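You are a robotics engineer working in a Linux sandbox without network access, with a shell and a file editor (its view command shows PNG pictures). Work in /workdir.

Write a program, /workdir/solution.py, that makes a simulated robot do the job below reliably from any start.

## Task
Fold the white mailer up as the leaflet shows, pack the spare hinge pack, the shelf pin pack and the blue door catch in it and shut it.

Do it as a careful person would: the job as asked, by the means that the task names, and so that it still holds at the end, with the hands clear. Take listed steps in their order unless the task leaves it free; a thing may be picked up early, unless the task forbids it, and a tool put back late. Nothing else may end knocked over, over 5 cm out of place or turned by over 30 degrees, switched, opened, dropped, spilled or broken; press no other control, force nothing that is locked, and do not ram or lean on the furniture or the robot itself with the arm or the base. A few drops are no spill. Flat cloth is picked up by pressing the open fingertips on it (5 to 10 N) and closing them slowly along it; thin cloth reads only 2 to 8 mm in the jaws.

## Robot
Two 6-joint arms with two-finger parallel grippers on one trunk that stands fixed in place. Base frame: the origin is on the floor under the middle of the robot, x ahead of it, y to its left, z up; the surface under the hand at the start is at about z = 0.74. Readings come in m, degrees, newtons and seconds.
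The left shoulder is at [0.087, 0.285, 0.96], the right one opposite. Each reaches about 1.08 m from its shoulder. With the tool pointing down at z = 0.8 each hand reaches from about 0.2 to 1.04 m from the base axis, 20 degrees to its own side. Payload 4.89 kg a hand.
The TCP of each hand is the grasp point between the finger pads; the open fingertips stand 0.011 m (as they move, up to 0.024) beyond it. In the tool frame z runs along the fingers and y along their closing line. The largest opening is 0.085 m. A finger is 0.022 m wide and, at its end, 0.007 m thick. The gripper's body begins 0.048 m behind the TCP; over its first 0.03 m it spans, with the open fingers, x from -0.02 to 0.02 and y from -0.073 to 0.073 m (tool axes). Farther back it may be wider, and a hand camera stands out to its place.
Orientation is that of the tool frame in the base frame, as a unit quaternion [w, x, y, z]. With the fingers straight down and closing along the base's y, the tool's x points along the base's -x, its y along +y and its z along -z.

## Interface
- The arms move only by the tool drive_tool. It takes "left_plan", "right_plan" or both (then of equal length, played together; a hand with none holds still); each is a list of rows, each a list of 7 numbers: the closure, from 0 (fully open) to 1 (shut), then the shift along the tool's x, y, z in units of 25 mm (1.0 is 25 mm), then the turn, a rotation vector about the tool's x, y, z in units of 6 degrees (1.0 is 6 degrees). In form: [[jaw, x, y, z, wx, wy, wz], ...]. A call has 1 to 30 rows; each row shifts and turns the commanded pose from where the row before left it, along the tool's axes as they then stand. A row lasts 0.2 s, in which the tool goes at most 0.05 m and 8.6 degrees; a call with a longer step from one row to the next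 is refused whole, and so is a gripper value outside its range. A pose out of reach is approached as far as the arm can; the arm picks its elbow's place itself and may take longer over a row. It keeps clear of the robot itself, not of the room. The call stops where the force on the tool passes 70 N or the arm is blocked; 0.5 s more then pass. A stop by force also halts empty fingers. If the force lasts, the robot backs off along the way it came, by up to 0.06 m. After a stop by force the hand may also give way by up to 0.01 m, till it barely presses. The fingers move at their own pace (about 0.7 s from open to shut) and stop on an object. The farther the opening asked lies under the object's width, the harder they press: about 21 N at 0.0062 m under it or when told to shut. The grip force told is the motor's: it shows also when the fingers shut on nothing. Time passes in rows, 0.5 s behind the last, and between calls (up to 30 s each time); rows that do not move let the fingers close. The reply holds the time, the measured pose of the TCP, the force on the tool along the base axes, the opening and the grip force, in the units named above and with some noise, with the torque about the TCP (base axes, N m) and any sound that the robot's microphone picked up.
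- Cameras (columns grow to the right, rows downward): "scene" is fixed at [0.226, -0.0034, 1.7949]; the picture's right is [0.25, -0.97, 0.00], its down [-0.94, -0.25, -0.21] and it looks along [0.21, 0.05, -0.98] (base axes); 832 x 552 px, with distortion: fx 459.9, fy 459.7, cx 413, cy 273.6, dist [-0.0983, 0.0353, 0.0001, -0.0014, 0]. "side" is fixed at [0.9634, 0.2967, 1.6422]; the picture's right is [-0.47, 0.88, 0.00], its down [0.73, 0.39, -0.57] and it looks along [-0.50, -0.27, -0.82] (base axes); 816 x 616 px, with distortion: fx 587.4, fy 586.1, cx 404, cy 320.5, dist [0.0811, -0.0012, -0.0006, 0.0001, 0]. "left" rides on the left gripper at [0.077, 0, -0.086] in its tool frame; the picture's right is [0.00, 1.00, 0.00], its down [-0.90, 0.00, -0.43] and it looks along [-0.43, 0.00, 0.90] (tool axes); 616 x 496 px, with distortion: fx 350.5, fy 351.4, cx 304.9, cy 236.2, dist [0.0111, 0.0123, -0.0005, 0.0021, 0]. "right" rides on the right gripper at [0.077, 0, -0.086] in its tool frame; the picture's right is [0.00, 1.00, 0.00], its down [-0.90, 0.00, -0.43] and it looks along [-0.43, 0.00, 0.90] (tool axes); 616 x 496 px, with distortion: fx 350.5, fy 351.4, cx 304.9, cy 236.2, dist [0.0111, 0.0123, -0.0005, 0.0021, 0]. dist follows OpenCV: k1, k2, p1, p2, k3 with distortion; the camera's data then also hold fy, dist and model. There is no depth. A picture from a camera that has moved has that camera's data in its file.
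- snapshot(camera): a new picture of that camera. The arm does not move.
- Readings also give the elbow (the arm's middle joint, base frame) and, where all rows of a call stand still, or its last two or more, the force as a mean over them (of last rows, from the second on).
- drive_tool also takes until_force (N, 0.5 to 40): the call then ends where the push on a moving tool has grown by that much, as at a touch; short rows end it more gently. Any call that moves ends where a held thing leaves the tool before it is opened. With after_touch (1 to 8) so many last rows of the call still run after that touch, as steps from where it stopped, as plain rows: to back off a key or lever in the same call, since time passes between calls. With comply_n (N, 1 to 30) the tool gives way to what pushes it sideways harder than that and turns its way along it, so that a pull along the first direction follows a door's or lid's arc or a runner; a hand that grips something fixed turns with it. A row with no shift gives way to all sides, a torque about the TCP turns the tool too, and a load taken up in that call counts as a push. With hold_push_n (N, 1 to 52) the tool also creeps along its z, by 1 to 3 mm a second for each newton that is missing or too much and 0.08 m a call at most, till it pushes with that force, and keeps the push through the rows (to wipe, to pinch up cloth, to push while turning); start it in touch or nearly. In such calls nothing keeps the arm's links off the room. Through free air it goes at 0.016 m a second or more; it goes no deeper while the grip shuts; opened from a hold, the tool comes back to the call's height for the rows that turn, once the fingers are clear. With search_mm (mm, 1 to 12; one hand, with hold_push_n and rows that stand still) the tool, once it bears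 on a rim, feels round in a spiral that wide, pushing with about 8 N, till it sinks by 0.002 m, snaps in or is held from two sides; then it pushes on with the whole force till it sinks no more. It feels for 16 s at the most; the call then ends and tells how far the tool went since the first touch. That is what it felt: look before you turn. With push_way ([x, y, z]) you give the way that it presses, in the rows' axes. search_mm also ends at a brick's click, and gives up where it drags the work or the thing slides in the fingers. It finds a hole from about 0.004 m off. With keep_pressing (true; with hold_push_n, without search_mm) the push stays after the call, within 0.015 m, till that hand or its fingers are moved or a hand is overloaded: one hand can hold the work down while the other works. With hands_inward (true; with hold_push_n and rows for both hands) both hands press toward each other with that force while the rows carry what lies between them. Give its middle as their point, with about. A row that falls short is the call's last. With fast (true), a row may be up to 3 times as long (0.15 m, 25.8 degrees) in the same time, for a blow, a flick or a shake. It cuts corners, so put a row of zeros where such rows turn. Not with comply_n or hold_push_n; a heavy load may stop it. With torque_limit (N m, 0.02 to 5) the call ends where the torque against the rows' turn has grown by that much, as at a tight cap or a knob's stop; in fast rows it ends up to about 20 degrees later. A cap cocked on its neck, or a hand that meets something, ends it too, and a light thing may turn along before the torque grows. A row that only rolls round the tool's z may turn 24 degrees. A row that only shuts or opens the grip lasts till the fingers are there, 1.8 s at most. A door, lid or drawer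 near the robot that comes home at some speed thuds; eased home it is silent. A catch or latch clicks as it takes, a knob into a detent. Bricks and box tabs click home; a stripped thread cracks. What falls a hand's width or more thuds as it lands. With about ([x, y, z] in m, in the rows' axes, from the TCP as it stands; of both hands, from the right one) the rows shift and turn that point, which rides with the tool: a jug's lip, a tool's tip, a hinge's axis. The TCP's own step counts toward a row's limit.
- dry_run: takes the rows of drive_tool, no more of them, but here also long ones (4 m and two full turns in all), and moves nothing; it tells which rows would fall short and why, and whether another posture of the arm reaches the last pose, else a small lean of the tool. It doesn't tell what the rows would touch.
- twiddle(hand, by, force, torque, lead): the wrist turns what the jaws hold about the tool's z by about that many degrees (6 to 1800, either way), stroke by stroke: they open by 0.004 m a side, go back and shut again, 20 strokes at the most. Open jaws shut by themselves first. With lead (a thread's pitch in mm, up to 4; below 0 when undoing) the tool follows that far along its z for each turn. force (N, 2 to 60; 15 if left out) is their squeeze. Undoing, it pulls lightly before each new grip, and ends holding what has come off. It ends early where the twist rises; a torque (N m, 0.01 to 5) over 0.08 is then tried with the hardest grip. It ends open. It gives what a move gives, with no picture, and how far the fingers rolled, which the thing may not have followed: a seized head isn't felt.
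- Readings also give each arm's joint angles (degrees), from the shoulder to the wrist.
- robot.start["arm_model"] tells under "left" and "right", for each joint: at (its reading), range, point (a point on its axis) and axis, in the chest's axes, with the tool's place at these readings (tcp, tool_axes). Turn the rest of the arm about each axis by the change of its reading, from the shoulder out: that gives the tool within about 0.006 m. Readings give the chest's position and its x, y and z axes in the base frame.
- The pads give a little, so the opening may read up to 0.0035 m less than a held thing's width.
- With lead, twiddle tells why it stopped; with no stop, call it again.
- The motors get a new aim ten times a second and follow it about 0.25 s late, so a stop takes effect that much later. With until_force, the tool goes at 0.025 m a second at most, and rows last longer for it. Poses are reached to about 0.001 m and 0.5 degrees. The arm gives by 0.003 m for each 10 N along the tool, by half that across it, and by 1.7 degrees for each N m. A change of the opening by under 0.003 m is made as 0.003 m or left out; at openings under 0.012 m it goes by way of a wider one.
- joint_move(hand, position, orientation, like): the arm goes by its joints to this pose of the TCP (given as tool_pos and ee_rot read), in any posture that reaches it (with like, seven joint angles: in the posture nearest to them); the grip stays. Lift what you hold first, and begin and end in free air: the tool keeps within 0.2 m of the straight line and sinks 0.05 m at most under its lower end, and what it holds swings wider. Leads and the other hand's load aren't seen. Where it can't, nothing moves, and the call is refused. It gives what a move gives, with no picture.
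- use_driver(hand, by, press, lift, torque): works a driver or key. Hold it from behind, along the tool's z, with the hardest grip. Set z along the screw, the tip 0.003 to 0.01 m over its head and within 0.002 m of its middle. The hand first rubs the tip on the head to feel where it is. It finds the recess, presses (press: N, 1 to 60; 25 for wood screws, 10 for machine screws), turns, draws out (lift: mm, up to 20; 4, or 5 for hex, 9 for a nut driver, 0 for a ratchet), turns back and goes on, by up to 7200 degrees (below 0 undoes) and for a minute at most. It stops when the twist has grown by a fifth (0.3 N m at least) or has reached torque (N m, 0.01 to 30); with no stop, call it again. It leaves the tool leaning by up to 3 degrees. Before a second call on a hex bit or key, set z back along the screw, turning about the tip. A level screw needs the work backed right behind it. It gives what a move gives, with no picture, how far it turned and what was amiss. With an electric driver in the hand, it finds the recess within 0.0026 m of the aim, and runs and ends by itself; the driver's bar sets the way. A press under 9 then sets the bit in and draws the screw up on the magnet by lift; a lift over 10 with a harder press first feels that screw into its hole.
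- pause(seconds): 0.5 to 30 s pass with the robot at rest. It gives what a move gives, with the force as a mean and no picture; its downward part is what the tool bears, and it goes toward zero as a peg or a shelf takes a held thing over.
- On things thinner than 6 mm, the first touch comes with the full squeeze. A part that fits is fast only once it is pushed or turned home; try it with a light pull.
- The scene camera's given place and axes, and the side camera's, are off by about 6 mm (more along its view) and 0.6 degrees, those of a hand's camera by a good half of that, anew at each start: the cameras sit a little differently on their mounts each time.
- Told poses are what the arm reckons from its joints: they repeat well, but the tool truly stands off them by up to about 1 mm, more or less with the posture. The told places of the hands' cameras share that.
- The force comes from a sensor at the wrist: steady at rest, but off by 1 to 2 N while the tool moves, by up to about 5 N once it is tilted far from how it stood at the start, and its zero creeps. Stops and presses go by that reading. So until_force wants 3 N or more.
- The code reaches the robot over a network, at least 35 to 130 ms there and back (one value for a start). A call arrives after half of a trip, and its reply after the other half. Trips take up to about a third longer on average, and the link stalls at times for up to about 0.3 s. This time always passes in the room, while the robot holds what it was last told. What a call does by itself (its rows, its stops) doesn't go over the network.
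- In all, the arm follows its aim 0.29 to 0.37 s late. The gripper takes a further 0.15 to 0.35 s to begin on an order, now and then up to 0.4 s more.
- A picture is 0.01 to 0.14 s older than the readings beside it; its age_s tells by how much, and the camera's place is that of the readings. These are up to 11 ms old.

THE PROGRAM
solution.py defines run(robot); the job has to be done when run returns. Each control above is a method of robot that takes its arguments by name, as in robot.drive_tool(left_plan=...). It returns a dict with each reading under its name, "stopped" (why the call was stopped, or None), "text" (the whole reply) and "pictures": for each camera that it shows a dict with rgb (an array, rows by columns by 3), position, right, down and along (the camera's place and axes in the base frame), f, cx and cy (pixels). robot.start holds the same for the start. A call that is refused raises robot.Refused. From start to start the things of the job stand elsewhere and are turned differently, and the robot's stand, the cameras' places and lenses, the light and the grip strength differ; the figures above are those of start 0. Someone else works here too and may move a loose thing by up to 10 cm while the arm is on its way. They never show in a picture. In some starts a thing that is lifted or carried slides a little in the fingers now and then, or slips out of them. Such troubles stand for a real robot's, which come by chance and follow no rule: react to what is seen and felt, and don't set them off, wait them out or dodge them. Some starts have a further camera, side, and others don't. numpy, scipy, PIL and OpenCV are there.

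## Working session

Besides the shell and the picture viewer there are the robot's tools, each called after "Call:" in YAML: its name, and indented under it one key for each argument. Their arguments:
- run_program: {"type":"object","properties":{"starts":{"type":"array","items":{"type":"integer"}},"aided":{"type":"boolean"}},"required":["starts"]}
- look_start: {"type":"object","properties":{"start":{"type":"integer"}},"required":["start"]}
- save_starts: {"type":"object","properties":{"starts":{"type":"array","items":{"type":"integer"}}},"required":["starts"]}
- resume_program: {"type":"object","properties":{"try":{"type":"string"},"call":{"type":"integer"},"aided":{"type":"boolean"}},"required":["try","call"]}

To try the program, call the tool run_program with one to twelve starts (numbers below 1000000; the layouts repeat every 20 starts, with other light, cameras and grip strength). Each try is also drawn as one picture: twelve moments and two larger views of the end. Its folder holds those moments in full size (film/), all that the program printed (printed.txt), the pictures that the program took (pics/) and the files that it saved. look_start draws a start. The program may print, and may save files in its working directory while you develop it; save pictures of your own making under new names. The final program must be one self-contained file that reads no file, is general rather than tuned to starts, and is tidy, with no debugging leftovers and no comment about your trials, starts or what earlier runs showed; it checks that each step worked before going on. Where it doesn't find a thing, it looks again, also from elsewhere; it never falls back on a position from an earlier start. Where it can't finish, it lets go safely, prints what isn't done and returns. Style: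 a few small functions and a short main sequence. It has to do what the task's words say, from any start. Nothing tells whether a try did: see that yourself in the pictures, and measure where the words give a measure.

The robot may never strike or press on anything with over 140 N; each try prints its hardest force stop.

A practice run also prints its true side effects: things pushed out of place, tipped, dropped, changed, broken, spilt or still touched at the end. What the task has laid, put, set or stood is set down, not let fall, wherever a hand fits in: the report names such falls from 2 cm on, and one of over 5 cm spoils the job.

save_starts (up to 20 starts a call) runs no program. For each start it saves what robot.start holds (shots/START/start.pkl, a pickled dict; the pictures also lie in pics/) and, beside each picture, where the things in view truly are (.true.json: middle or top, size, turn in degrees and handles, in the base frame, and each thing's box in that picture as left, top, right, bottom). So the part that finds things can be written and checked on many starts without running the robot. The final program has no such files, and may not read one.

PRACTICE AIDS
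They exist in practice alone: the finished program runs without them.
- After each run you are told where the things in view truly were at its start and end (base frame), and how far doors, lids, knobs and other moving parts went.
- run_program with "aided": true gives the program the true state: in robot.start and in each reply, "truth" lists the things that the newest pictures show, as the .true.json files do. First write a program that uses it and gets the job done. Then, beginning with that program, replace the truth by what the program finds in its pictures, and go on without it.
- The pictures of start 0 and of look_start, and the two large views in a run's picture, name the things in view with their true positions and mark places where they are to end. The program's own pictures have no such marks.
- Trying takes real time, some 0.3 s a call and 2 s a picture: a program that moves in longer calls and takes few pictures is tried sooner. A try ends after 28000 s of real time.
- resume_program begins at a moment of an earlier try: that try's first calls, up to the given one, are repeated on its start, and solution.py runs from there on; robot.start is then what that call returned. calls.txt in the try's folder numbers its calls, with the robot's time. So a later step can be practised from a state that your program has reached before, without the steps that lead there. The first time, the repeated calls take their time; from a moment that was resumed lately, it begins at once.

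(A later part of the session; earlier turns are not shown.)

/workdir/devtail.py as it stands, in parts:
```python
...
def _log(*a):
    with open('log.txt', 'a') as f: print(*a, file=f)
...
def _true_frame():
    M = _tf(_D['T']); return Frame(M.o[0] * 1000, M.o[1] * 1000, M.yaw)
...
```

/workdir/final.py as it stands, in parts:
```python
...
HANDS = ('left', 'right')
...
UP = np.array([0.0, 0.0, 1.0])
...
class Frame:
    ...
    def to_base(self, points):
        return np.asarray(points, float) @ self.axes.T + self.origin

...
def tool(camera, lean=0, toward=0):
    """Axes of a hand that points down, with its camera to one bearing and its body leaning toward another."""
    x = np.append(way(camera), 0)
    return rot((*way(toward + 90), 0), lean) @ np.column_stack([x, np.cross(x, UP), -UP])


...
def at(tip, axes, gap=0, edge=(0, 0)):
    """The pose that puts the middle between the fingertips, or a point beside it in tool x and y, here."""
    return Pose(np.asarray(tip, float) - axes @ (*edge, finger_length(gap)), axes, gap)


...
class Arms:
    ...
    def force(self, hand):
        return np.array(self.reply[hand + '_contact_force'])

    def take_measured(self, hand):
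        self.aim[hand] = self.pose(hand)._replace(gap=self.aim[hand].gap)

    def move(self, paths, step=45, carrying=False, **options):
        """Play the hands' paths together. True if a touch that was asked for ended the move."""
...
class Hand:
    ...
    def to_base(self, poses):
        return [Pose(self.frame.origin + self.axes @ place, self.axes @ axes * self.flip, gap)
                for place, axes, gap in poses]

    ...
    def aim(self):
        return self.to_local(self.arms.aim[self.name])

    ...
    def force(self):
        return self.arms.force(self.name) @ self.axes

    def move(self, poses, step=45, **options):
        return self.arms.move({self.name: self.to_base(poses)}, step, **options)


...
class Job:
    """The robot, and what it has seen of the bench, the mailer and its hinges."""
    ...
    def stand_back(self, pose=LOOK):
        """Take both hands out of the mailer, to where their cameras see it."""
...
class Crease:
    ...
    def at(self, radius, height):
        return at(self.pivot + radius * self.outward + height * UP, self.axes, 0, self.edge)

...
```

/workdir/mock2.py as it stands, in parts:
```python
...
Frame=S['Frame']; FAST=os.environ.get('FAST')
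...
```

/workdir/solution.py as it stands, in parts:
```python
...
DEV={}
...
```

```bash
cd /workdir && cat src/f_pack.py src/g_main.py; cat devtail.py; cat build
```

```text
# ---------------------------------------------------------------- moving the parts and the mailer

Grasp = namedtuple('Grasp', 'hand part lean frame')


def holding(grasp, height, gap=None, frame=None):
    """The hand's pose when the part is this high over its frame; the camera is on the frame's -Y side."""
    part, frame = grasp.part, frame or grasp.frame
    tip = (0, -part.offset, height + 3 + 11 * abs(way(grasp.lean)[1]))
    pose = at(tip, tool(-90, grasp.lean, -90), part.grip)
    return Pose(frame.to_base(pose.place), frame.axes @ pose.axes, gap or part.grip - 7)


def locate(job, name):
    """Where a part lies; looks again from other places if it has not been seen."""
    for overview in OVERVIEWS:
        if not job.places[name]:
            job.stand_back(overview)
            job.views = job.look()
            job.note_parts()
    if not job.places[name]:
        raise Unfinished(f'the {name} is not to be seen')
    return job.places[name]


def choose_grasp(job, name, place):
    """The most upright grasp in reach of the hand on the part's side."""
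    hand, part = SIDE[1 if place.y < job.frame.y else -1], PARTS[name]
    yaw = wrap(place.yaw + part.turn + 180, 180) - 90
    for lean in (10, 0, -15, 25, -30, 38):
        for turn in (0, 180 if yaw < -90 else -180)[:1 + (abs(yaw + 90) > 60)]:
            grasp = Grasp(hand, part, lean, Frame(place.x, place.y, yaw + turn))
            if job.arms.reaches({hand: [holding(grasp, height, OPEN) for height in (200, 70, 0)]}):
                return grasp
    raise Hitch(f'the {name} is out of reach')


def pick_up(job, name):
    arms, place = job.arms, locate(job, name)
    job.places[name] = None
    for _ in range(4):
        grasp = choose_grasp(job, name, place)
        hand, width = grasp.hand, grasp.part.grip
        high = [holding(grasp, 200, OPEN)] * int(arms.aim[hand].place[2] > TABLE + 200)
        arms.move({hand: high + [holding(grasp, 65, OPEN)] * 3})
        expected, place = place, find_part(job.look(hand), name, job.bench)
        if not place:
            raise Hitch(f'the {name} is not where it was')
        if np.hypot(place.x - expected.x, place.y - expected.y) < 12 and abs(wrap(place.yaw - expected.yaw, 180)) < 12:
            break
    grasp = grasp._replace(frame=Frame(place.x, place.y, grasp.frame.yaw + wrap(place.yaw - expected.yaw, 180)))
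    arms.move({hand: [holding(grasp, 26, width + 26)]})
    if arms.move({hand: [holding(grasp, 0, width + 26)]}, 10, until_force=8):
        raise Hitch(f'the fingers landed on something beside the {name}')
    arms.move({hand: [holding(grasp, 0, width + 10)] + [holding(grasp, 0)] * 3})
    if not width - 5 < arms.pose(hand).gap < width + 3:
        arms.move({hand: [holding(grasp, 0, OPEN)] * 3})
        raise Hitch(f'the {name} is not squarely in the fingers')
    return grasp


def set_down(arms, grasp, frame, height, floor=0):
    """Lower the part from this height until it rests and let it go; tells whether it got to the floor."""
    hand, loose = grasp.hand, grasp.part.grip + 7
    arms.move({hand: [holding(grasp, floor - 1, frame=frame)]}, 10, carrying=True, until_force=5)
    rest = arms.pose(hand).place[2] - holding(grasp, floor, frame=frame).place[2]
    if rest > 25:
        arms.move({hand: [holding(grasp, height, frame=frame)]}, carrying=True)
        return False
    arms.move({hand: [arms.aim[hand]._replace(gap=loose)] * 2})
    arms.move({hand: [holding(grasp, 35, loose, frame)]})
    return True


def free_spot(job, grasp, zone):
    """The nearest bare place outside the zone that an upright hand reaches over bare bench."""
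    bench, here, size = job.bench, grasp.frame, grasp.part.size
    x, y = bench.grid[..., 0], bench.grid[..., 1]
    taken = [bench.under_part(name, place, 0) for name, place in job.places.items() if place]
    room, headroom = bench.clearance(np.any([bench.clutter, ~bench.holds(x, y), *taken], 0)), bench.clearance(bench.clutter)
    usable = ((np.sign(here.y - job.frame.y) * (y - job.line) > 150) & (x < bench.back - 70) & (room > size[0] / 2 + 10)
              & (np.linalg.norm(bench.grid[..., :2] - SHOULDERS[grasp.hand], axis=2) > 310))
    cost = np.where(usable, np.hypot(x - here.x, y - here.y) + 6 * np.maximum(0, 85 - room)
                    + 30 * np.maximum(0, np.hypot(*size[:2]) / 2 + 10 - bench.clearance(zone)), np.inf)
    start = np.unravel_index(np.hypot(x - here.x, y - here.y).argmin(), x.shape)
    while np.isfinite(cost.min()):
        best = np.unravel_index(cost.argmin(), cost.shape)
        spot = Frame(x[best], y[best], -90)
        passing = headroom[tuple(np.linspace(start, best, 30).round().astype(int).T)].min()
        poses = [holding(each, height, frame=spot) for each in (grasp, grasp._replace(lean=10)) for height in (30, 0)]
        if passing >= min(45, headroom[start] - 6) and job.arms.reaches({grasp.hand: poses}):
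            return spot
        cost[np.hypot(x - spot.x, y - spot.y) < 25] = np.inf
    return here


def set_aside(job, name, zone, grasp=None):
    grasp = grasp or pick_up(job, name)
    spot = free_spot(job, grasp, zone)
    job.arms.move({grasp.hand: [holding(grasp, 28), holding(grasp, 28, frame=spot)]}, 30, carrying=True)
    if not set_down(job.arms, grasp, spot, 28):
        raise Hitch(f'the {name} does not get down to the bench')
    job.places[name] = Frame(spot.x, spot.y, spot.yaw + 90 - grasp.part.turn)


def pack(job, name):
    """Carry a part low to the mailer, over the side wall in front of the lid's wing, and down to its spot."""
    def over(x, y):
        return Frame(*job.frame.to_base((x, y, 0))[:2], job.frame.yaw)

    grasp = pick_up(job, name)
    if not 0 <= grasp.lean <= 10:
        set_aside(job, name, work_zone(job.bench, [job.frame]), grasp)
        return
    arms, hand, (x, y) = job.arms, grasp.hand, grasp.part.spot
    start, clear = job.frame.to_local(grasp.frame.origin), min(y, grasp.part.offset - 15)
    beside = np.sign(start[0]) * 225
    route = [(grasp.frame, 28), (over(beside, min(start[1], 100)), 28), (over(beside, -62), 28),
             (over(0.8 * beside, -62), 82), (over(x, -62), 82), (over(x, clear), 76)]
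    arms.move({hand: [holding(grasp, height, frame=frame) for frame, height in route]}, 35, carrying=True)
    if arms.move({hand: [holding(grasp, 40, frame=over(x, y))]}, 10, carrying=True, until_force=5) \
            or not set_down(arms, grasp, over(x, y), 40, 3):
        arms.move({hand: [holding(grasp, height, frame=frame) for frame, height in route[::-1]]}, 35, carrying=True)
        set_down(arms, grasp, grasp.frame, 28)
        raise Hitch(f'the {name} does not go in')
    arms.move({hand: [holding(grasp, 90, grasp.part.grip + 7, over(x, grasp.part.offset - 35))]})


def work_places(bench, y):
    """Places with the flat lid clear of the leaflet, with the flat front wall well on the bench, and in easy reach."""
    first = min(max(450, bench.front + 65), bench.back - 368)
    second = min(max(520, bench.front + 190), bench.back - 230)
    return [Frame(x, y, -90) for x in (first, second, min(second, max(570, bench.front + 120)))]


def slide_path(job, goal):
    """Frames from the mailer's to the goal, turning about the blank's middle and keeping off the leaflet."""
    start, middle, path = job.frame, np.array([0, 80, 0]), []
    corners = np.vstack([PANELS[name].outline @ turn[:, :2].T + shift for name, (turn, shift) in fold(job.angles).items()])
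    turn = wrap(goal.yaw - start.yaw)
    for t in np.linspace(0, 1, min(27, 2 + int(start.distance(goal, 200) / 20))):
        yaw = start.yaw + t * turn
        x, y, _ = (1 - t) * start.to_base(middle) + t * goal.to_base(middle) - rot(UP, yaw) @ middle
        excess = Frame(x, y, yaw).to_base(corners)[:, 0].max() - (job.bench.back - 12)
        path.append(Frame(x - max(0, excess) * (t > 0), y, yaw))
    return path


def work_zone(bench, frames):
    """Where the walls of the blank lie in these frames, and the fingers work on them."""
    half = [(185, -145), (250, -76), (275, -35), (275, 30), (250, 76), (185, 145)]
    return bench.footprint(frames, 0, [np.array(half + [(-x, y) for x, y in half[::-1]])])


def needed_room(job, line):
    """The next place for the mailer on this line, the room that the work needs, and the parts that lie in it."""
    raised = sum(job.angles[wall] > 60 for wall in ('back wall', 'front wall'))
    places = work_places(job.bench, line)[raised:]
    zone = work_zone(job.bench, [Frame(x, line, -90) for x in np.linspace(places[0].x, max(p.x for p in places), 4)])
    if not raised:
        zone |= job.bench.footprint(slide_path(job, places[0]), 12)
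    names = [name for name, place in job.places.items() if place and (zone & job.bench.under_part(name, place, 4)).any()]
    return places[0], zone, names


def choose_line(job):
    """Settle on the line across the bench along which the least is in the way."""
    def trouble(line):
        _, zone, names = needed_room(job, line)
        beside = (job.bench.clearance(zone) < 30) & (abs(job.bench.ys - line) > 260)
        return 300 * len(names) + abs(line - 20) + (job.bench.clutter & beside).sum()

    for name in PARTS:
        job.bench.clutter &= ~job.bench.under_part(name, locate(job, name), 24)
    job.line = min(range(-20, 61, 10), key=trouble)


def dragging(hand, spot, height):
    """Shut fingers over a spot on the card, leaning so that the wrist stays in easy reach."""
    out = spot[:2] - SHOULDERS[hand]
    lean = np.interp(np.linalg.norm(out), (200, 380, 720, 880), (32, 0, 0, -28))
    return resting(spot, tool(180, lean, np.degrees(np.arctan2(out[1], out[0]))), height)


def plan_stroke(job, goal):
    """Two spots on small flat panels, and the frames toward the goal through which the hands can take them."""
    def frames_for(pair):
        for count, frame in enumerate(path):
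            left, right = spots = frame.to_base(pair)
            reach = np.linalg.norm(spots[:, :2] - [SHOULDERS[hand] for hand in HANDS], axis=1)
            if left[1] - right[1] < 160 or spots[:, 0].min() < job.bench.front + 25 or abs(reach - 530).max() > 310:
                return path[:count]
        return path

    path = slide_path(job, goal)
    middles = [PANELS[name].outline.mean(0) @ turn[:, :2].T + shift for name, (turn, shift) in fold(job.angles).items()
               if name.endswith(('ear', 'wing', 'inner wall', 'flap'))]
    pairs = [pair for pair in permutations([(x, y, 3) for x, y, z in middles if z < 12], 2) if np.hypot(*np.subtract(*pair)[:2]) > 240]
    pairs.sort(key=lambda pair: (len(frames_for(pair)), np.linalg.norm(np.subtract(*pair))), reverse=True)
    for share in (1, 0.5):
        for pair in pairs[:6]:
            frames = frames_for(pair)
            frames = frames[:int(share * len(frames) + 0.5)]
            if len(frames) > 1 and job.arms.reaches({hand: [dragging(hand, frame.to_base(spot), 0) for frame in frames]
                                                     for hand, spot in zip(HANDS, pair)}):
                return pair, frames
    return None


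def slide_mailer(job, pair, frames):
    """Slide the mailer through the frames with a fingertip of each hand pressed on it."""
    def move(stations, step):
        job.arms.move({hand: [dragging(hand, frame.to_base(spot), height) for frame, height in stations]
                       for hand, spot in zip(HANDS, pair)}, step)

    move([(frames[0], 150), (frames[0], 30)], 45)
    job.confirm()
    move([(frames[0], 6), (frames[0], -5), (frames[0], -5)], 12)
    move([(frame, -5) for frame in frames + frames[-1:]], 20)
    job.frame = frames[-1]
    move([(frames[-1], 20)], 20)


def make_room(job):
    """Move the parts out of the way and slide the mailer to where the next fold can be made."""
    for _ in range(14):
        goal, zone, names = needed_room(job, job.line)
        if names:
            job.attempt(set_aside, names[0], zone)
            continue
        stroke = job.frame.distance(goal) > 18 and plan_stroke(job, goal)
        if not stroke:
            return
        job.attempt(slide_mailer, *stroke)


# ---------------------------------------------------------------- the job

Fold = namedtuple('Fold', 'action side angles')


def both(panel, angle):
    return {f'{side} {panel}': angle for side in HANDS}


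def locked(side):
    return {f'{side} {panel}': 90 for panel in ('outer wall', 'wall top', 'inner wall')}


FOLDS = {
    'crease the tuck flap': Fold(crease_tuck, -1, {'tuck flap': 63}),
    'raise the back wall': Fold(raise_back_wall, -1, {'back wall': 87, 'tuck flap': 48, **both('back ear', -24)}),
    'raise the front wall': Fold(raise_front_wall, -1, {'front wall': 90, **both('front ear', -35)}),
    'fold the left ears in': Fold(fold_ears, -1, {'left front ear': 95, 'left back ear': 94, 'back wall': 80}),
    'fold the right ears in': Fold(fold_ears, 1, {'right front ear': 95, 'right back ear': 94, 'front wall': 80}),
    'lock the right side': Fold(lock_side, 1, {**locked('right'), 'front wall': 90, 'back wall': 89}),
    'lock the left side': Fold(lock_side, -1, locked('left')),
    'fold the left wing': Fold(fold_wing, -1, {'left lid wing': 95}),
    'fold the right wing': Fold(fold_wing, 1, {'right lid wing': 95}),
}
SHUT = Fold(shut_lid, 1, {'lid': 90, 'tuck flap': 90})


def make_fold(job, action, side, angles):
    """Work at a fold until the cameras show that it stays."""
    for job.tries in range(4):
        if not job.angles['right wall top']:
            make_room(job)
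        job.attempt(action, side, expected=angles)
        if all(job.angles[name] > angle - (6 if name == 'lid' else 13) for name, angle in angles.items() if angle > 50):
            return
    raise Unfinished('the fold does not stay')


def pack_part(job, name):
    for _ in range(6):
        job.attempt(pack, name)
        if lies_in_mailer(job.views, name, job.frame):
            return
    raise Unfinished(f'the {name} does not get into the mailer')


def run(robot):
    job = Job(robot)
    steps = [('find the mailer', Job.find_blank, ()), ('find the parts', choose_line, ()),
             *((title, make_fold, step) for title, step in FOLDS.items()),
             *((f'pack the {name}', pack_part, (name,)) for name in PARTS),
             ('shut the lid', make_fold, SHUT)]
    try:
        while steps:
            _, action, details = steps[0]
            action(job, *details)
            steps.pop(0)
        print('The mailer is folded, packed and shut.')
    except (Unfinished, Hitch, robot.Refused) as reason:
        print(f'Stopped: {reason}. Not done: {", ".join(title for title, _, _ in steps)}.')
        with suppress(Hitch, robot.Refused):
            job.arms.let_go()
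            job.stand_back()


# ================================================================ DEV ONLY
import sys, os, pickle, inspect, time, traceback
sys.path.insert(0, '/workdir')
from lib import true_frame as _tf, SHORT as _SHORT
_D = {'n': 0, 'T': {}, 'ang': {}, 'job': None}
def _log(*a):
    with open('log.txt', 'a') as f: print(*a, file=f)
def print(*a, _p=print, **k):
    _p(*a, **k)
    if 'file' not in k: _log('PRINT', *a)
def _where():
    fr = [f for f in inspect.stack(0) if f.filename == __file__ and not f.function.startswith(('_', '<')) and f.function not in ('move', 'run', 'call')]
    return '<'.join(f.function for f in fr[:2])
def _truth(reply):
    T = {t['name']: t for t in reply.get('truth', [])}; _D['T'].update(T); out = []
    for k, v in _SHORT.items():
        t = T.get('white mailer ' + k)
        if t and abs(t['now'] - _D['ang'].get(k, 0)) > 2.5: _D['ang'][k] = t['now']; out.append(f"{v}={t['now']:.0f}")
    m = T.get('white mailer')
    if m and _D['job']:
        d = _D['job'].frame.to_local(np.array(m['centre']) * 1000)[:2]; y = wrap(m['yaw'] - _D['job'].frame.yaw)
        now = np.r_[d, 2 * y, m['tilt']]
        if np.abs(now - _D.get('off', 0)).max() > 2.2: _D['off'] = now; out.append(f"M({d[0]:.0f},{d[1]:.0f},{y:.0f},t{m['tilt']})")
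    return ' '.join(out)
def _true_frame():
    M = _tf(_D['T']); return Frame(M.o[0] * 1000, M.o[1] * 1000, M.yaw)
def _true_angles(): return {k: _D['T']['white mailer ' + k]['now'] for k in _SHORT if 'white mailer ' + k in _D['T']}
class _Proxy:
    def __init__(s, r): s.r = r; s.start = r.start; s.Refused = r.Refused; _truth(r.start)
    def __getattr__(s, name):
        def call(**k):
            r = getattr(s.r, name)(**k); _D['n'] += 1; job = _D['job']
            if name == 'snapshot':
                ch = _truth(r); p = dict(r['pictures'][k['camera']])
                if ch: _log('   ', ch)
                if not os.environ.get('MOCK'):
                    p['rgb'] = cv2.imencode('.png', np.asarray(p['rgb']))[1]
                    with open('looks.pkl', 'ab') as f: pickle.dump(dict(n=_D['n'], where=_where(), camera=k['camera'], picture=p, truth=dict(_D['T']), mounts=job.mounts, frame=(job.frame.x, job.frame.y, job.frame.yaw), angles=dict(job.angles)), f)
            elif name == 'dry_run':
                if 'short' in r['text']: _log(f"[{_D['n']}] dry {_where()} {r['text'][:110]}")
            else:
                o = ''
                for h in HANDS:
                    if h + '_plan' in k:
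                        F = np.array(r[h + '_contact_force']) @ job.frame.axes
                        o += f" {h[0]}" + (f"F{F[0]:.0f},{F[1]:.0f},{F[2]:.0f}" if np.abs(F).max() > 2.5 else '') + (f" w{r[h + '_gripper_width'] * 1000:.0f}" if 1.5 < r[h + '_gripper_width'] * 1000 < 84 else '')
                t = [l[:150] for l in r['text'].split('\n') if 'heard' in l or 'short' in l]
                _log(f"[{_D['n']}] {r['clock']:.0f}s {_where()}{o} {_truth(r)} {'STOP ' + r['stopped'][:75] if r['stopped'] else ''} {t or ''}".rstrip())
            return r
        return call
def _report(job, tag):
    o = f'== {tag} @{_D["n"]} frame {job.frame.x:.0f} {job.frame.y:.0f} {job.frame.yaw:.1f}'
    if 'white mailer' in _D['T']:
        G = _true_frame(); d = G.to_local(job.frame.origin); A = _true_angles()
        o += f' err {d[0]:.1f} {d[1]:.1f} {wrap(job.frame.yaw - G.yaw):.2f} ' + ' '.join(f'{_SHORT[k]}:{job.angles[k]:.0f}/{A[k]:.0f}' for k in A if abs(job.angles[k] - A[k]) > 6)
        if DEV.get('trust'): job.frame = G; job.angles.update(A)
    else: o += ' ' + ' '.join(f'{_SHORT[k]}={v:.0f}' for k, v in job.angles.items() if abs(v) > 3)
    _log(o, *_D.pop('fits', []))
    with open(f'state{_D["n"]}.pkl', 'wb') as f: pickle.dump(dict(frame=(job.frame.x, job.frame.y, job.frame.yaw), angles=job.angles, mounts=job.mounts, bench=job.bench and job.bench.__dict__, line=getattr(job, 'line', 0), places={k: v and (v.x, v.y, v.yaw) for k, v in job.places.items()}), f)
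def _after(cls, name):
    old = getattr(cls, name)
    def _new(job, *a, **k):
        r = old(job, *a, **k); _report(job, name); return r
    setattr(cls, name, _new)
_after(Job, 'survey'); _after(Job, 'find_blank')
_init = Job.__init__
def _new_init(job, robot):
    _init(job, robot); _D['job'] = job
Job.__init__ = _new_init
_fit = fit_mailer
def fit_mailer(*a, **k):
    r = _fit(*a, **k); w = _where()[11:]
    if w != 'fit': _log(f'    fit {w} q={r[1]:.2f} d={r[0].distance(a[1], 100):.1f}')
    return r
_jfit = Job.fit
def _new_fit(job, *a):
    r = _jfit(job, *a); _D.setdefault('fits', []).append(f'{r.agreeing:.2f}/{r.evidence:.0f}'); return r
Job.fit = _new_fit
if DEV.get('trust'):
    _confirm = Job.confirm
    def confirm(job, side):
        try: _confirm(job, side)
        except Hitch: _log('    confirm would fail')
    Job.confirm = confirm
_run = run
def run(robot):
    _log(time.ctime())
    try: (DEV.get('run') or _run)(_Proxy(robot))
    except Exception: _log(traceback.format_exc()); raise
    _log('END', time.ctime())
def _resume(robot, path):
    S = pickle.load(open(path, 'rb')); job = Job(robot); job.frame = Frame(*S['frame']); job.angles = S['angles']; job.mounts = S['mounts']; job.line = S['line']; job.places = {k: v and Frame(*v) for k, v in S.get('places', dict.fromkeys(PARTS)).items()}
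    job.bench = Bench.__new__(Bench); job.bench.__dict__.update(S['bench']); job.survey(); return job
#!/bin/bash
# build            -> final solution.py ; build "DEV={...}" [extra.py] -> with the dev tail
cd /workdir
cat src/[a-z]_*.py > final.py
if [ -z "$1" ]; then cp final.py solution.py; else { cat final.py; echo; echo "$1"; cat devtail.py; [ -n "$2" ] && cat "$2"; } > solution.py; fi
python3 -m py_compile solution.py && wc -l solution.py
```

```bash
cd /workdir && sed -n '/^def plan_stroke/,/^def make_room/p' v34/f_pack.py; sed -n '/^def slide_mailer/,/^def make_room/p' v34/f_pack.py | head -80; ls; ls tries 2>/dev/null | tail -20; cat lv
```

```text
def slide_mailer(job, goal):
    """Slide the mailer to the goal with the open fingertips pressed on its base."""
    def pressing(frame, height):
        axes = tool(-90 + side * wrap(goal.yaw - job.frame.yaw) / 2, 8 * raised, -90)
        return Hand(job.arms, frame, side).to_base([at((0, -25 if raised else 20, height), axes, OPEN)])[0]

    side, raised = 1 if job.frame.y > goal.y else -1, job.angles['back wall'] > 60
    hand, path = Hand(job.arms, Frame(job.frame.x, job.frame.y, -90), side), slide_path(job, goal)
    hand.move(way_in(hand.to_local(pressing(job.frame, 20))))
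    job.confirm(-side)
    job.arms.move({hand.name: [pressing(job.frame, 8)] + [pressing(job.frame, -2)] * 2}, 12)
    job.arms.move({hand.name: [pressing(frame, -2) for frame in path + path[-1:]]}, 20)
    job.arms.move({hand.name: [pressing(goal, 20)]}, 20)
    job.frame = goal
__pycache__
build
dev.py
devtail.py
ed.py
exp19.py
final.py
full.py
geo.py
lg
lib.py
lib2.py
lk.py
lq
lv
mock.py
mock2.py
pics
runs
shots
smoke.py
solution.py
src
start0
steps.py
t1.py
t2.py
t3.py
t4.py
t5.py
t6.py
t7.py
t8.py
top.py
v21
v25
v31
v34
#!/bin/bash
# lv RUN [from_call] [to_call]: compact dev log
grep -v "fit confirm\|^\[[0-9]*\] [0-9]*s [a-z_<]* *[lr]\? *r\?\( w8[0-9]\)\?$" /workdir/runs/$1/log.txt | sed 's/<[a-z_]*//; s/ the force on the tool / /; s/stopped in //' | awk -v a=${2:-0} -v b=${3:-99999} '{ if (match($0,/^\[[0-9]+\]/)) n=substr($0,2,RLENGTH-2)+0; if (n>=a && n<=b) print }' | cut -c1-${W:-135}
```

```bash
cd /workdir && ls runs | tail -20; for s in 9 123 2 16 246 0 254 127; do echo "--- $s"; ./lv 035_start$s | grep -A1 -B3 "slide_mailer.*STOP" | grep -v "^--" | head -24; done
```

```text
030_start13
030_start14
030_start8
031_start13
031_start14
031_start8
034_start0
034_start123
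034_start16
034_start2
034_start246
034_start9
035_start0
035_start123
035_start127
035_start16
035_start2
035_start246
035_start254
035_start9
--- 9
== survey @74 frame 419 76 -103.3 err -1.5 0.9 0.09 F:11/0 B:97/-0 0.67/122
[76] 129s slide_mailer l r M(2,-0,0,t0)
[80] 131s slide_mailer lF1,-2,11 rF3,-2,13
[81] 133s slide_mailer lF-0,2,4 rF2,-2,5 M(-0,18,1,t0) STOP row 6 (right hand): passed its limit at 70
PRINT hitch: row 6 (right hand): passed its limit at 70 N (the readings are from after the stop); the commanded pose is now the measure
[139] 239s raise_back_wall l B=88 tuck=49 Lbe=-25 Rbe=-25
== survey @144 frame 448 59 -91.1 err -1.1 0.2 -0.11  0.83/414 0.82/410
[150] 255s slide_mailer lF-1,-5,14 rF2,-3,13
[151] 256s slide_mailer l rF0,-3,4 M(1,7,0,t0) STOP row 4 (right hand): passed its limit at 70
PRINT hitch: row 4 (right hand): passed its limit at 70 N (the readings are from after the stop); the commanded pose is now the measure
== survey @155 frame 455 59 -91.6 err -1.5 -0.0 -0.21  0.84/414
[157] 266s slide_mailer l r M(1,-0,1,t0)
[161] 268s slide_mailer lF-1,-4,13 rF2,-3,14
[162] 270s slide_mailer lF0,-1,3 rF1,-3,3 M(0,11,-0,t0) STOP row 4 (right hand): passed its limit at 70
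PRINT hitch: row 4 (right hand): passed its limit at 70 N (the readings are from after the stop); the commanded pose is now the measure
== survey @166 frame 467 60 -91.8 err -1.1 0.2 -0.17  0.83/428
[168] 280s slide_mailer l r M(1,-1,-0,t0)
[172] 282s slide_mailer lF-1,-3,11 rF1,-5,13
[173] 284s slide_mailer l r M(0,20,1,t0) STOP row 6 (right hand): passed its limit at 70
PRINT hitch: row 6 (right hand): passed its limit at 70 N (the readings are from after the stop); the commanded pose is now the measure
--- 123
[104] 185s raise_back_wall l B=88 tuck=50 Lbe=-25 Rbe=-25
== survey @109 frame 449 14 -87.5 err 0.6 -1.2 0.23  0.87/419 0.87/414
[115] 201s slide_mailer lF-1,-3,13 rF1,-2,13
[116] 202s slide_mailer l rF1,-1,3 M(-1,9,-0,t0) STOP row 4 (right hand): passed its limit at 70
PRINT hitch: row 4 (right hand): passed its limit at 70 N (the readings are from after the stop); the commanded pose is now the measure
== survey @120 frame 457 14 -88.2 err 0.5 -1.1 0.18  0.84/417
[122] 213s slide_mailer l r M(-1,1,0,t0)
[126] 216s slide_mailer lF-0,-3,15 rF1,-3,12
[127] 217s slide_mailer lF0,-3,6 rF-0,1,3 M(-1,18,1,t0) STOP row 5 (left hand): passed its limit at 70
PRINT hitch: row 5 (left hand): passed its limit at 70 N (the readings are from after the stop); the commanded pose is now the measured
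== survey @131 frame 474 16 -86.9 err 0.2 -1.2 0.11  0.82/416
[133] 227s slide_mailer l r M(-0,1,-0,t0)
[137] 230s slide_mailer lF-1,-2,12 rF1,-2,12
[138] 231s slide_mailer lF-1,-2,5 rF-0,4,6 M(-1,11,-0,t0) STOP row 4 (left hand): passed its limit at 70
PRINT hitch: row 4 (left hand): passed its limit at 70 N (the readings are from after the stop); the commanded pose is now the measured
--- 2
[77] 135s raise_back_wall l B=88 tuck=49 Lbe=-26 Rbe=-26
== survey @82 frame 496 12 -88.2 err -0.3 -1.5 0.15  0.88/394 0.88/388
[88] 151s slide_mailer lF-1,-2,12 rF1,-2,11
[89] 152s slide_mailer lF0,-4,7 rF-0,-2,6 M(0,24,1,t0) STOP row 5 (left hand): passed its limit at 70
PRINT hitch: row 5 (left hand): passed its limit at 70 N (the readings are from after the stop); the commanded pose is now the measured
--- 16
[77] 135s raise_back_wall l B=88 Lbe=-25 Rbe=-25
== survey @82 frame 372 41 -88.6 err 0.3 -1.4 0.20 tuck:57/50 0.84/433 0.81/417
[88] 150s slide_mailer lF-0,-2,15 rF1,-3,10
[89] 151s slide_mailer lF-1,-2,4 r M(1,33,1,t0) STOP row 6 (left hand): passed its limit at 70
PRINT hitch: row 6 (left hand): passed its limit at 70 N (the readings are from after the stop); the commanded pose is now the measured
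== survey @93 frame 404 41 -87.4 err 0.1 -1.4 0.24  0.91/426
[95] 161s slide_mailer l r M(-0,1,-1,t0)
[99] 163s slide_mailer lF-1,-3,14 rF0,-3,11
[100] 165s slide_mailer lF-0,-3,8 rF1,-3,6 M(1,25,1,t0) STOP row 5 (left hand): passed its limit at 70
PRINT hitch: row 5 (left hand): passed its limit at 70 N (the readings are from after the stop); the commanded pose is now the measured
== survey @104 frame 427 41 -86.0 err -0.0 -1.3 0.17  0.90/428
[106] 175s slide_mailer l r M(-0,2,-0,t0)
[110] 177s slide_mailer lF-0,-3,14 rF0,-3,13
[111] 179s slide_mailer lF-1,-2,3 rF-1,-1,3 M(1,15,-0,t0) STOP row 4 (left hand): passed its limit at 70
PRINT hitch: row 4 (left hand): passed its limit at 70 N (the readings are from after the stop); the commanded pose is now the measured
== survey @115 frame 441 41 -85.8 err 0.1 -1.5 0.21  0.88/430
[117] 189s slide_mailer l r M(0,1,-0,t0)
[121] 191s slide_mailer lF-2,-4,16 rF1,-4,14
[122] 193s slide_mailer lF1,-3,6 rF1,-2,6 M(3,40,-1,t0) STOP row 7 (left hand): passed its limit at 70
PRINT hitch: row 7 (left hand): passed its limit at 70 N (the readings are from after the stop); the commanded pose is now the measured
--- 246
--- 0
== survey @83 frame 490 41 -88.4 err -1.0 -0.2 -0.03 tuck:55/49 0.89/447
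[85] 148s slide_mailer l r M(1,0,0,t0)
[89] 150s slide_mailer lF-1,-3,12 rF1,-2,12
[90] 151s slide_mailer lF-0,-2,4 r M(3,14,0,t0) STOP row 4 (left hand): passed its limit at 70
PRINT hitch: row 4 (left hand): passed its limit at 70 N (the readings are from after the stop); the commanded pose is now the measured
--- 254
[77] 133s raise_back_wall l B=88 tuck=50 Lbe=-24 Rbe=-24
== survey @82 frame 447 15 -87.7 err 0.1 -1.4 -0.05 tuck:56/50 0.76/336 0.75/336
[88] 149s slide_mailer lF-1,-3,14 rF1,-3,14
[89] 150s slide_mailer lF1,-3,7 rF-0,-1,5 M(-0,18,1,t0) STOP row 5 (left hand): passed its limit at 70
PRINT hitch: row 5 (left hand): passed its limit at 70 N (the readings are from after the stop); the commanded pose is now the measured
== survey @93 frame 464 16 -87.5 err -0.0 -1.2 -0.03  0.78/335
[95] 160s slide_mailer l r M(0,1,0,t0)
[99] 162s slide_mailer lF-1,-2,14 rF1,-2,13
[100] 164s slide_mailer lF1,-2,5 rF0,-3,6 M(-0,13,-2,t0) STOP row 4 (right hand): passed its limit at 70
PRINT hitch: row 4 (right hand): passed its limit at 70 N (the readings are from after the stop); the commanded pose is now the measure
--- 127
[93] 156s raise_back_wall l B=88 Lbe=-25 Rbe=-25
== survey @98 frame 452 33 -90.5 err 0.1 -0.4 -0.01  0.82/415 0.82/410
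[104] 171s slide_mailer lF-1,-3,13 rF1,-1,12
[105] 172s slide_mailer lF-1,-3,5 r M(1,22,2,t0) STOP row 5 (left hand): passed its limit at 70
PRINT hitch: row 5 (left hand): passed its limit at 70 N (the readings are from after the stop); the commanded pose is now the measured
== survey @109 frame 473 32 -89.0 err 0.3 -0.3 -0.15 F:-10/0 0.76/428
[111] 183s slide_mailer l r M(-0,1,0,t0)
[115] 185s slide_mailer lF-1,-2,11 rF0,-1,12
[116] 187s slide_mailer lF0,2,4 r M(-0,10,0,t0) STOP row 5 (right hand): passed its limit at 70
PRINT hitch: row 5 (right hand): passed its limit at 70 N (the readings are from after the stop); the commanded pose is now the measure
== survey @132 frame 503 31 -87.8 err 0.2 -0.0 -0.03  0.85/445
[134] 212s slide_mailer l r M(-0,-0,-0,t0)
[138] 214s slide_mailer lF-0,-2,11 rF1,-3,13
[139] 215s slide_mailer lF-0,-1,3 r M(-0,4,-0,t0) STOP row 4 (left hand): passed its limit at 70
PRINT hitch: row 4 (left hand): passed its limit at 70 N (the readings are from after the stop); the commanded pose is now the measured
```

```bash
cd /workdir && cp -r src v35 && cat > exp36.py <<'EOF'
def _exp(robot):
    job = Job(robot); arms = job.arms
    job.frame = _true_frame(); job.stand_back()
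    X0 = job.frame.x
    pair = [(-137, 98, 3), (137, 98, 3)]
    def pose(spot, h, lean, gap, cam):
        axes = tool(cam, lean, 0)
        return at(np.add(spot, (h + 11 * abs(axes[2, 0]) + 6.5 * abs(axes[2, 1])) * UP), axes, gap)
    def slide(dx, step=20, depth=-5, lean=0, gap=0, cam=180, **opt):
        f = _true_frame(); job.frame = f
        g = Frame(f.x + dx, f.y, f.yaw)
        def mv(st, step, **o):
            arms.move({h: [pose(fr.to_base(s), z, lean, gap, cam if h == 'left' else -cam) for fr, z in st] for h, s in zip(HANDS, pair)}, step, **o)
        mv([(f, 30), (f, 30)], 45); mv([(f, 6), (f, depth), (f, depth)], 12)
        try:
            mv([(f, depth), (g, depth), (g, depth)], step, **opt); ok = 'ok'
        except Hitch as e: ok = 'SPIKE ' + str(e)[:22]
        F = [arms.force(h).round(0) for h in HANDS]
        for h in HANDS: arms.take_measured(h)
        arms.move({h: [arms.aim[h]._replace(place=arms.aim[h].place + 25 * UP)] for h in HANDS}, 20)
        t = _true_frame()
        _log(f'#### dx={dx:.0f} step={step} depth={depth} lean={lean} gap={gap} cam={cam} {opt}: {ok} moved {t.x - f.x:.0f},{t.y - f.y:.0f},{t.yaw - f.yaw:.1f} F {F}')
    for v in (dict(), dict(step=7), dict(depth=-2), dict(lean=15), dict(lean=-15), dict(gap=30), dict(cam=100), dict(step=7, depth=-2.5), dict(lean=25)):
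        slide(X0 - 65 - _true_frame().x)
        slide(65, **v)
DEV['run'] = _exp
EOF
./build "DEV={}" exp36.py && sed -n 1,40p mock2.py
```

```text
1400 solution.py
"""kinematic mock for the final-form program: python3 mock2.py START [x y back]"""
import sys,os,copy,traceback
sys.path.insert(0,'/workdir'); os.environ['MOCK']='1'
import numpy as np, dev, geo, lib, mock
from mock import Mock,Rot
from scipy.spatial import cKDTree
S={'__file__':'/workdir/final.py'}
exec(compile(open('/workdir/final.py').read(),'/workdir/final.py','exec'),S)
Frame=S['Frame']; FAST=os.environ.get('FAST')
XE=[283,273,436,314,422,395,229,324,368,344,371,371,385,337,320,269,229,232,297,371]
PLAY={'crease_tuck':'tuck','raise_back_wall':'tuck lid B Lbe Rbe Lwing Rwing','raise_front_wall':'F Lfe Rfe','fold_ears':'#be #fe','square_walls':'F #wing','lock_side':'#iw #wt #ow','fold_wing':'#wing','shut_lid':'lid tuck Lwing Rwing Lwt Low Liw Lfe'}
class Truthy(np.ndarray):
    def __bool__(s): return True
class M2(Mock):
    def stack(s): return [f for f in traceback.extract_stack() if f.filename.endswith('final.py')]
    def reply(s,**k):
        r=Mock.reply(s,**k); names=[f.name for f in s.stack()]
        for h in s.kin:
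            if 'press' in names: r[h+'_contact_force']=[0,0,40]; r[h+'_tool_pos']=list(s.P[h][0])
            elif 'pry' in names and getattr(s,'pry',0): r[h+'_contact_force']=list(60*s.pry); r[h+'_tool_pos']=list(s.P[h][0]+0.006*s.pry)
            else: r[h+'_contact_force']=[0,0,0]; r[h+'_tool_pos']=list(s.P[h][0])
            if 'pinch' in names: r[h+'_gripper_width']=0.003
            r[h+'_grasp_force']=0
        if 'roll_side_wall' in names: r['text']='click' if s.calls%3==0 else ''
        return r
    def bad(s,h,q,e):
        rng=s.kin[h].rng; return e>1e-3 or (q<rng[:,0]+3).any() or (q>rng[:,1]-3).any() or q[2]>156 or abs(np.sin(np.radians(q[4])))<0.2
    Refused=KeyError
    def dry_run(s,**k):
        s.dry=getattr(s,'dry',0)+1
        for key,plan in k.items():
            h=key[:-5]; p,R=s.P[h]; q=s.q[h].copy()
            for r in np.array(plan):
                for t in range(8):
                    p=p+R@(Rot.from_rotvec(np.radians(r[4:]*6*t/8)).as_matrix().T@r[1:4])*0.025/8; R=R@Rot.from_rotvec(np.radians(r[4:]*6/8)).as_matrix(); q,e=s.kin[h].ik(p,R,q)
                    if s.bad(h,q,e): return {'text':'would fall short'}
        return {'text':'every row is in reach'}
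    def drive_tool(s,left_plan=None,right_plan=None,**kw):
        s.calls+=1; s.moving=[h for h,p in (('left',left_plan),('right',right_plan)) if p]; N=len(left_plan or right_plan); assert 1<=N<=30
        if left_plan and right_plan: assert len(left_plan)==len(right_plan)
```

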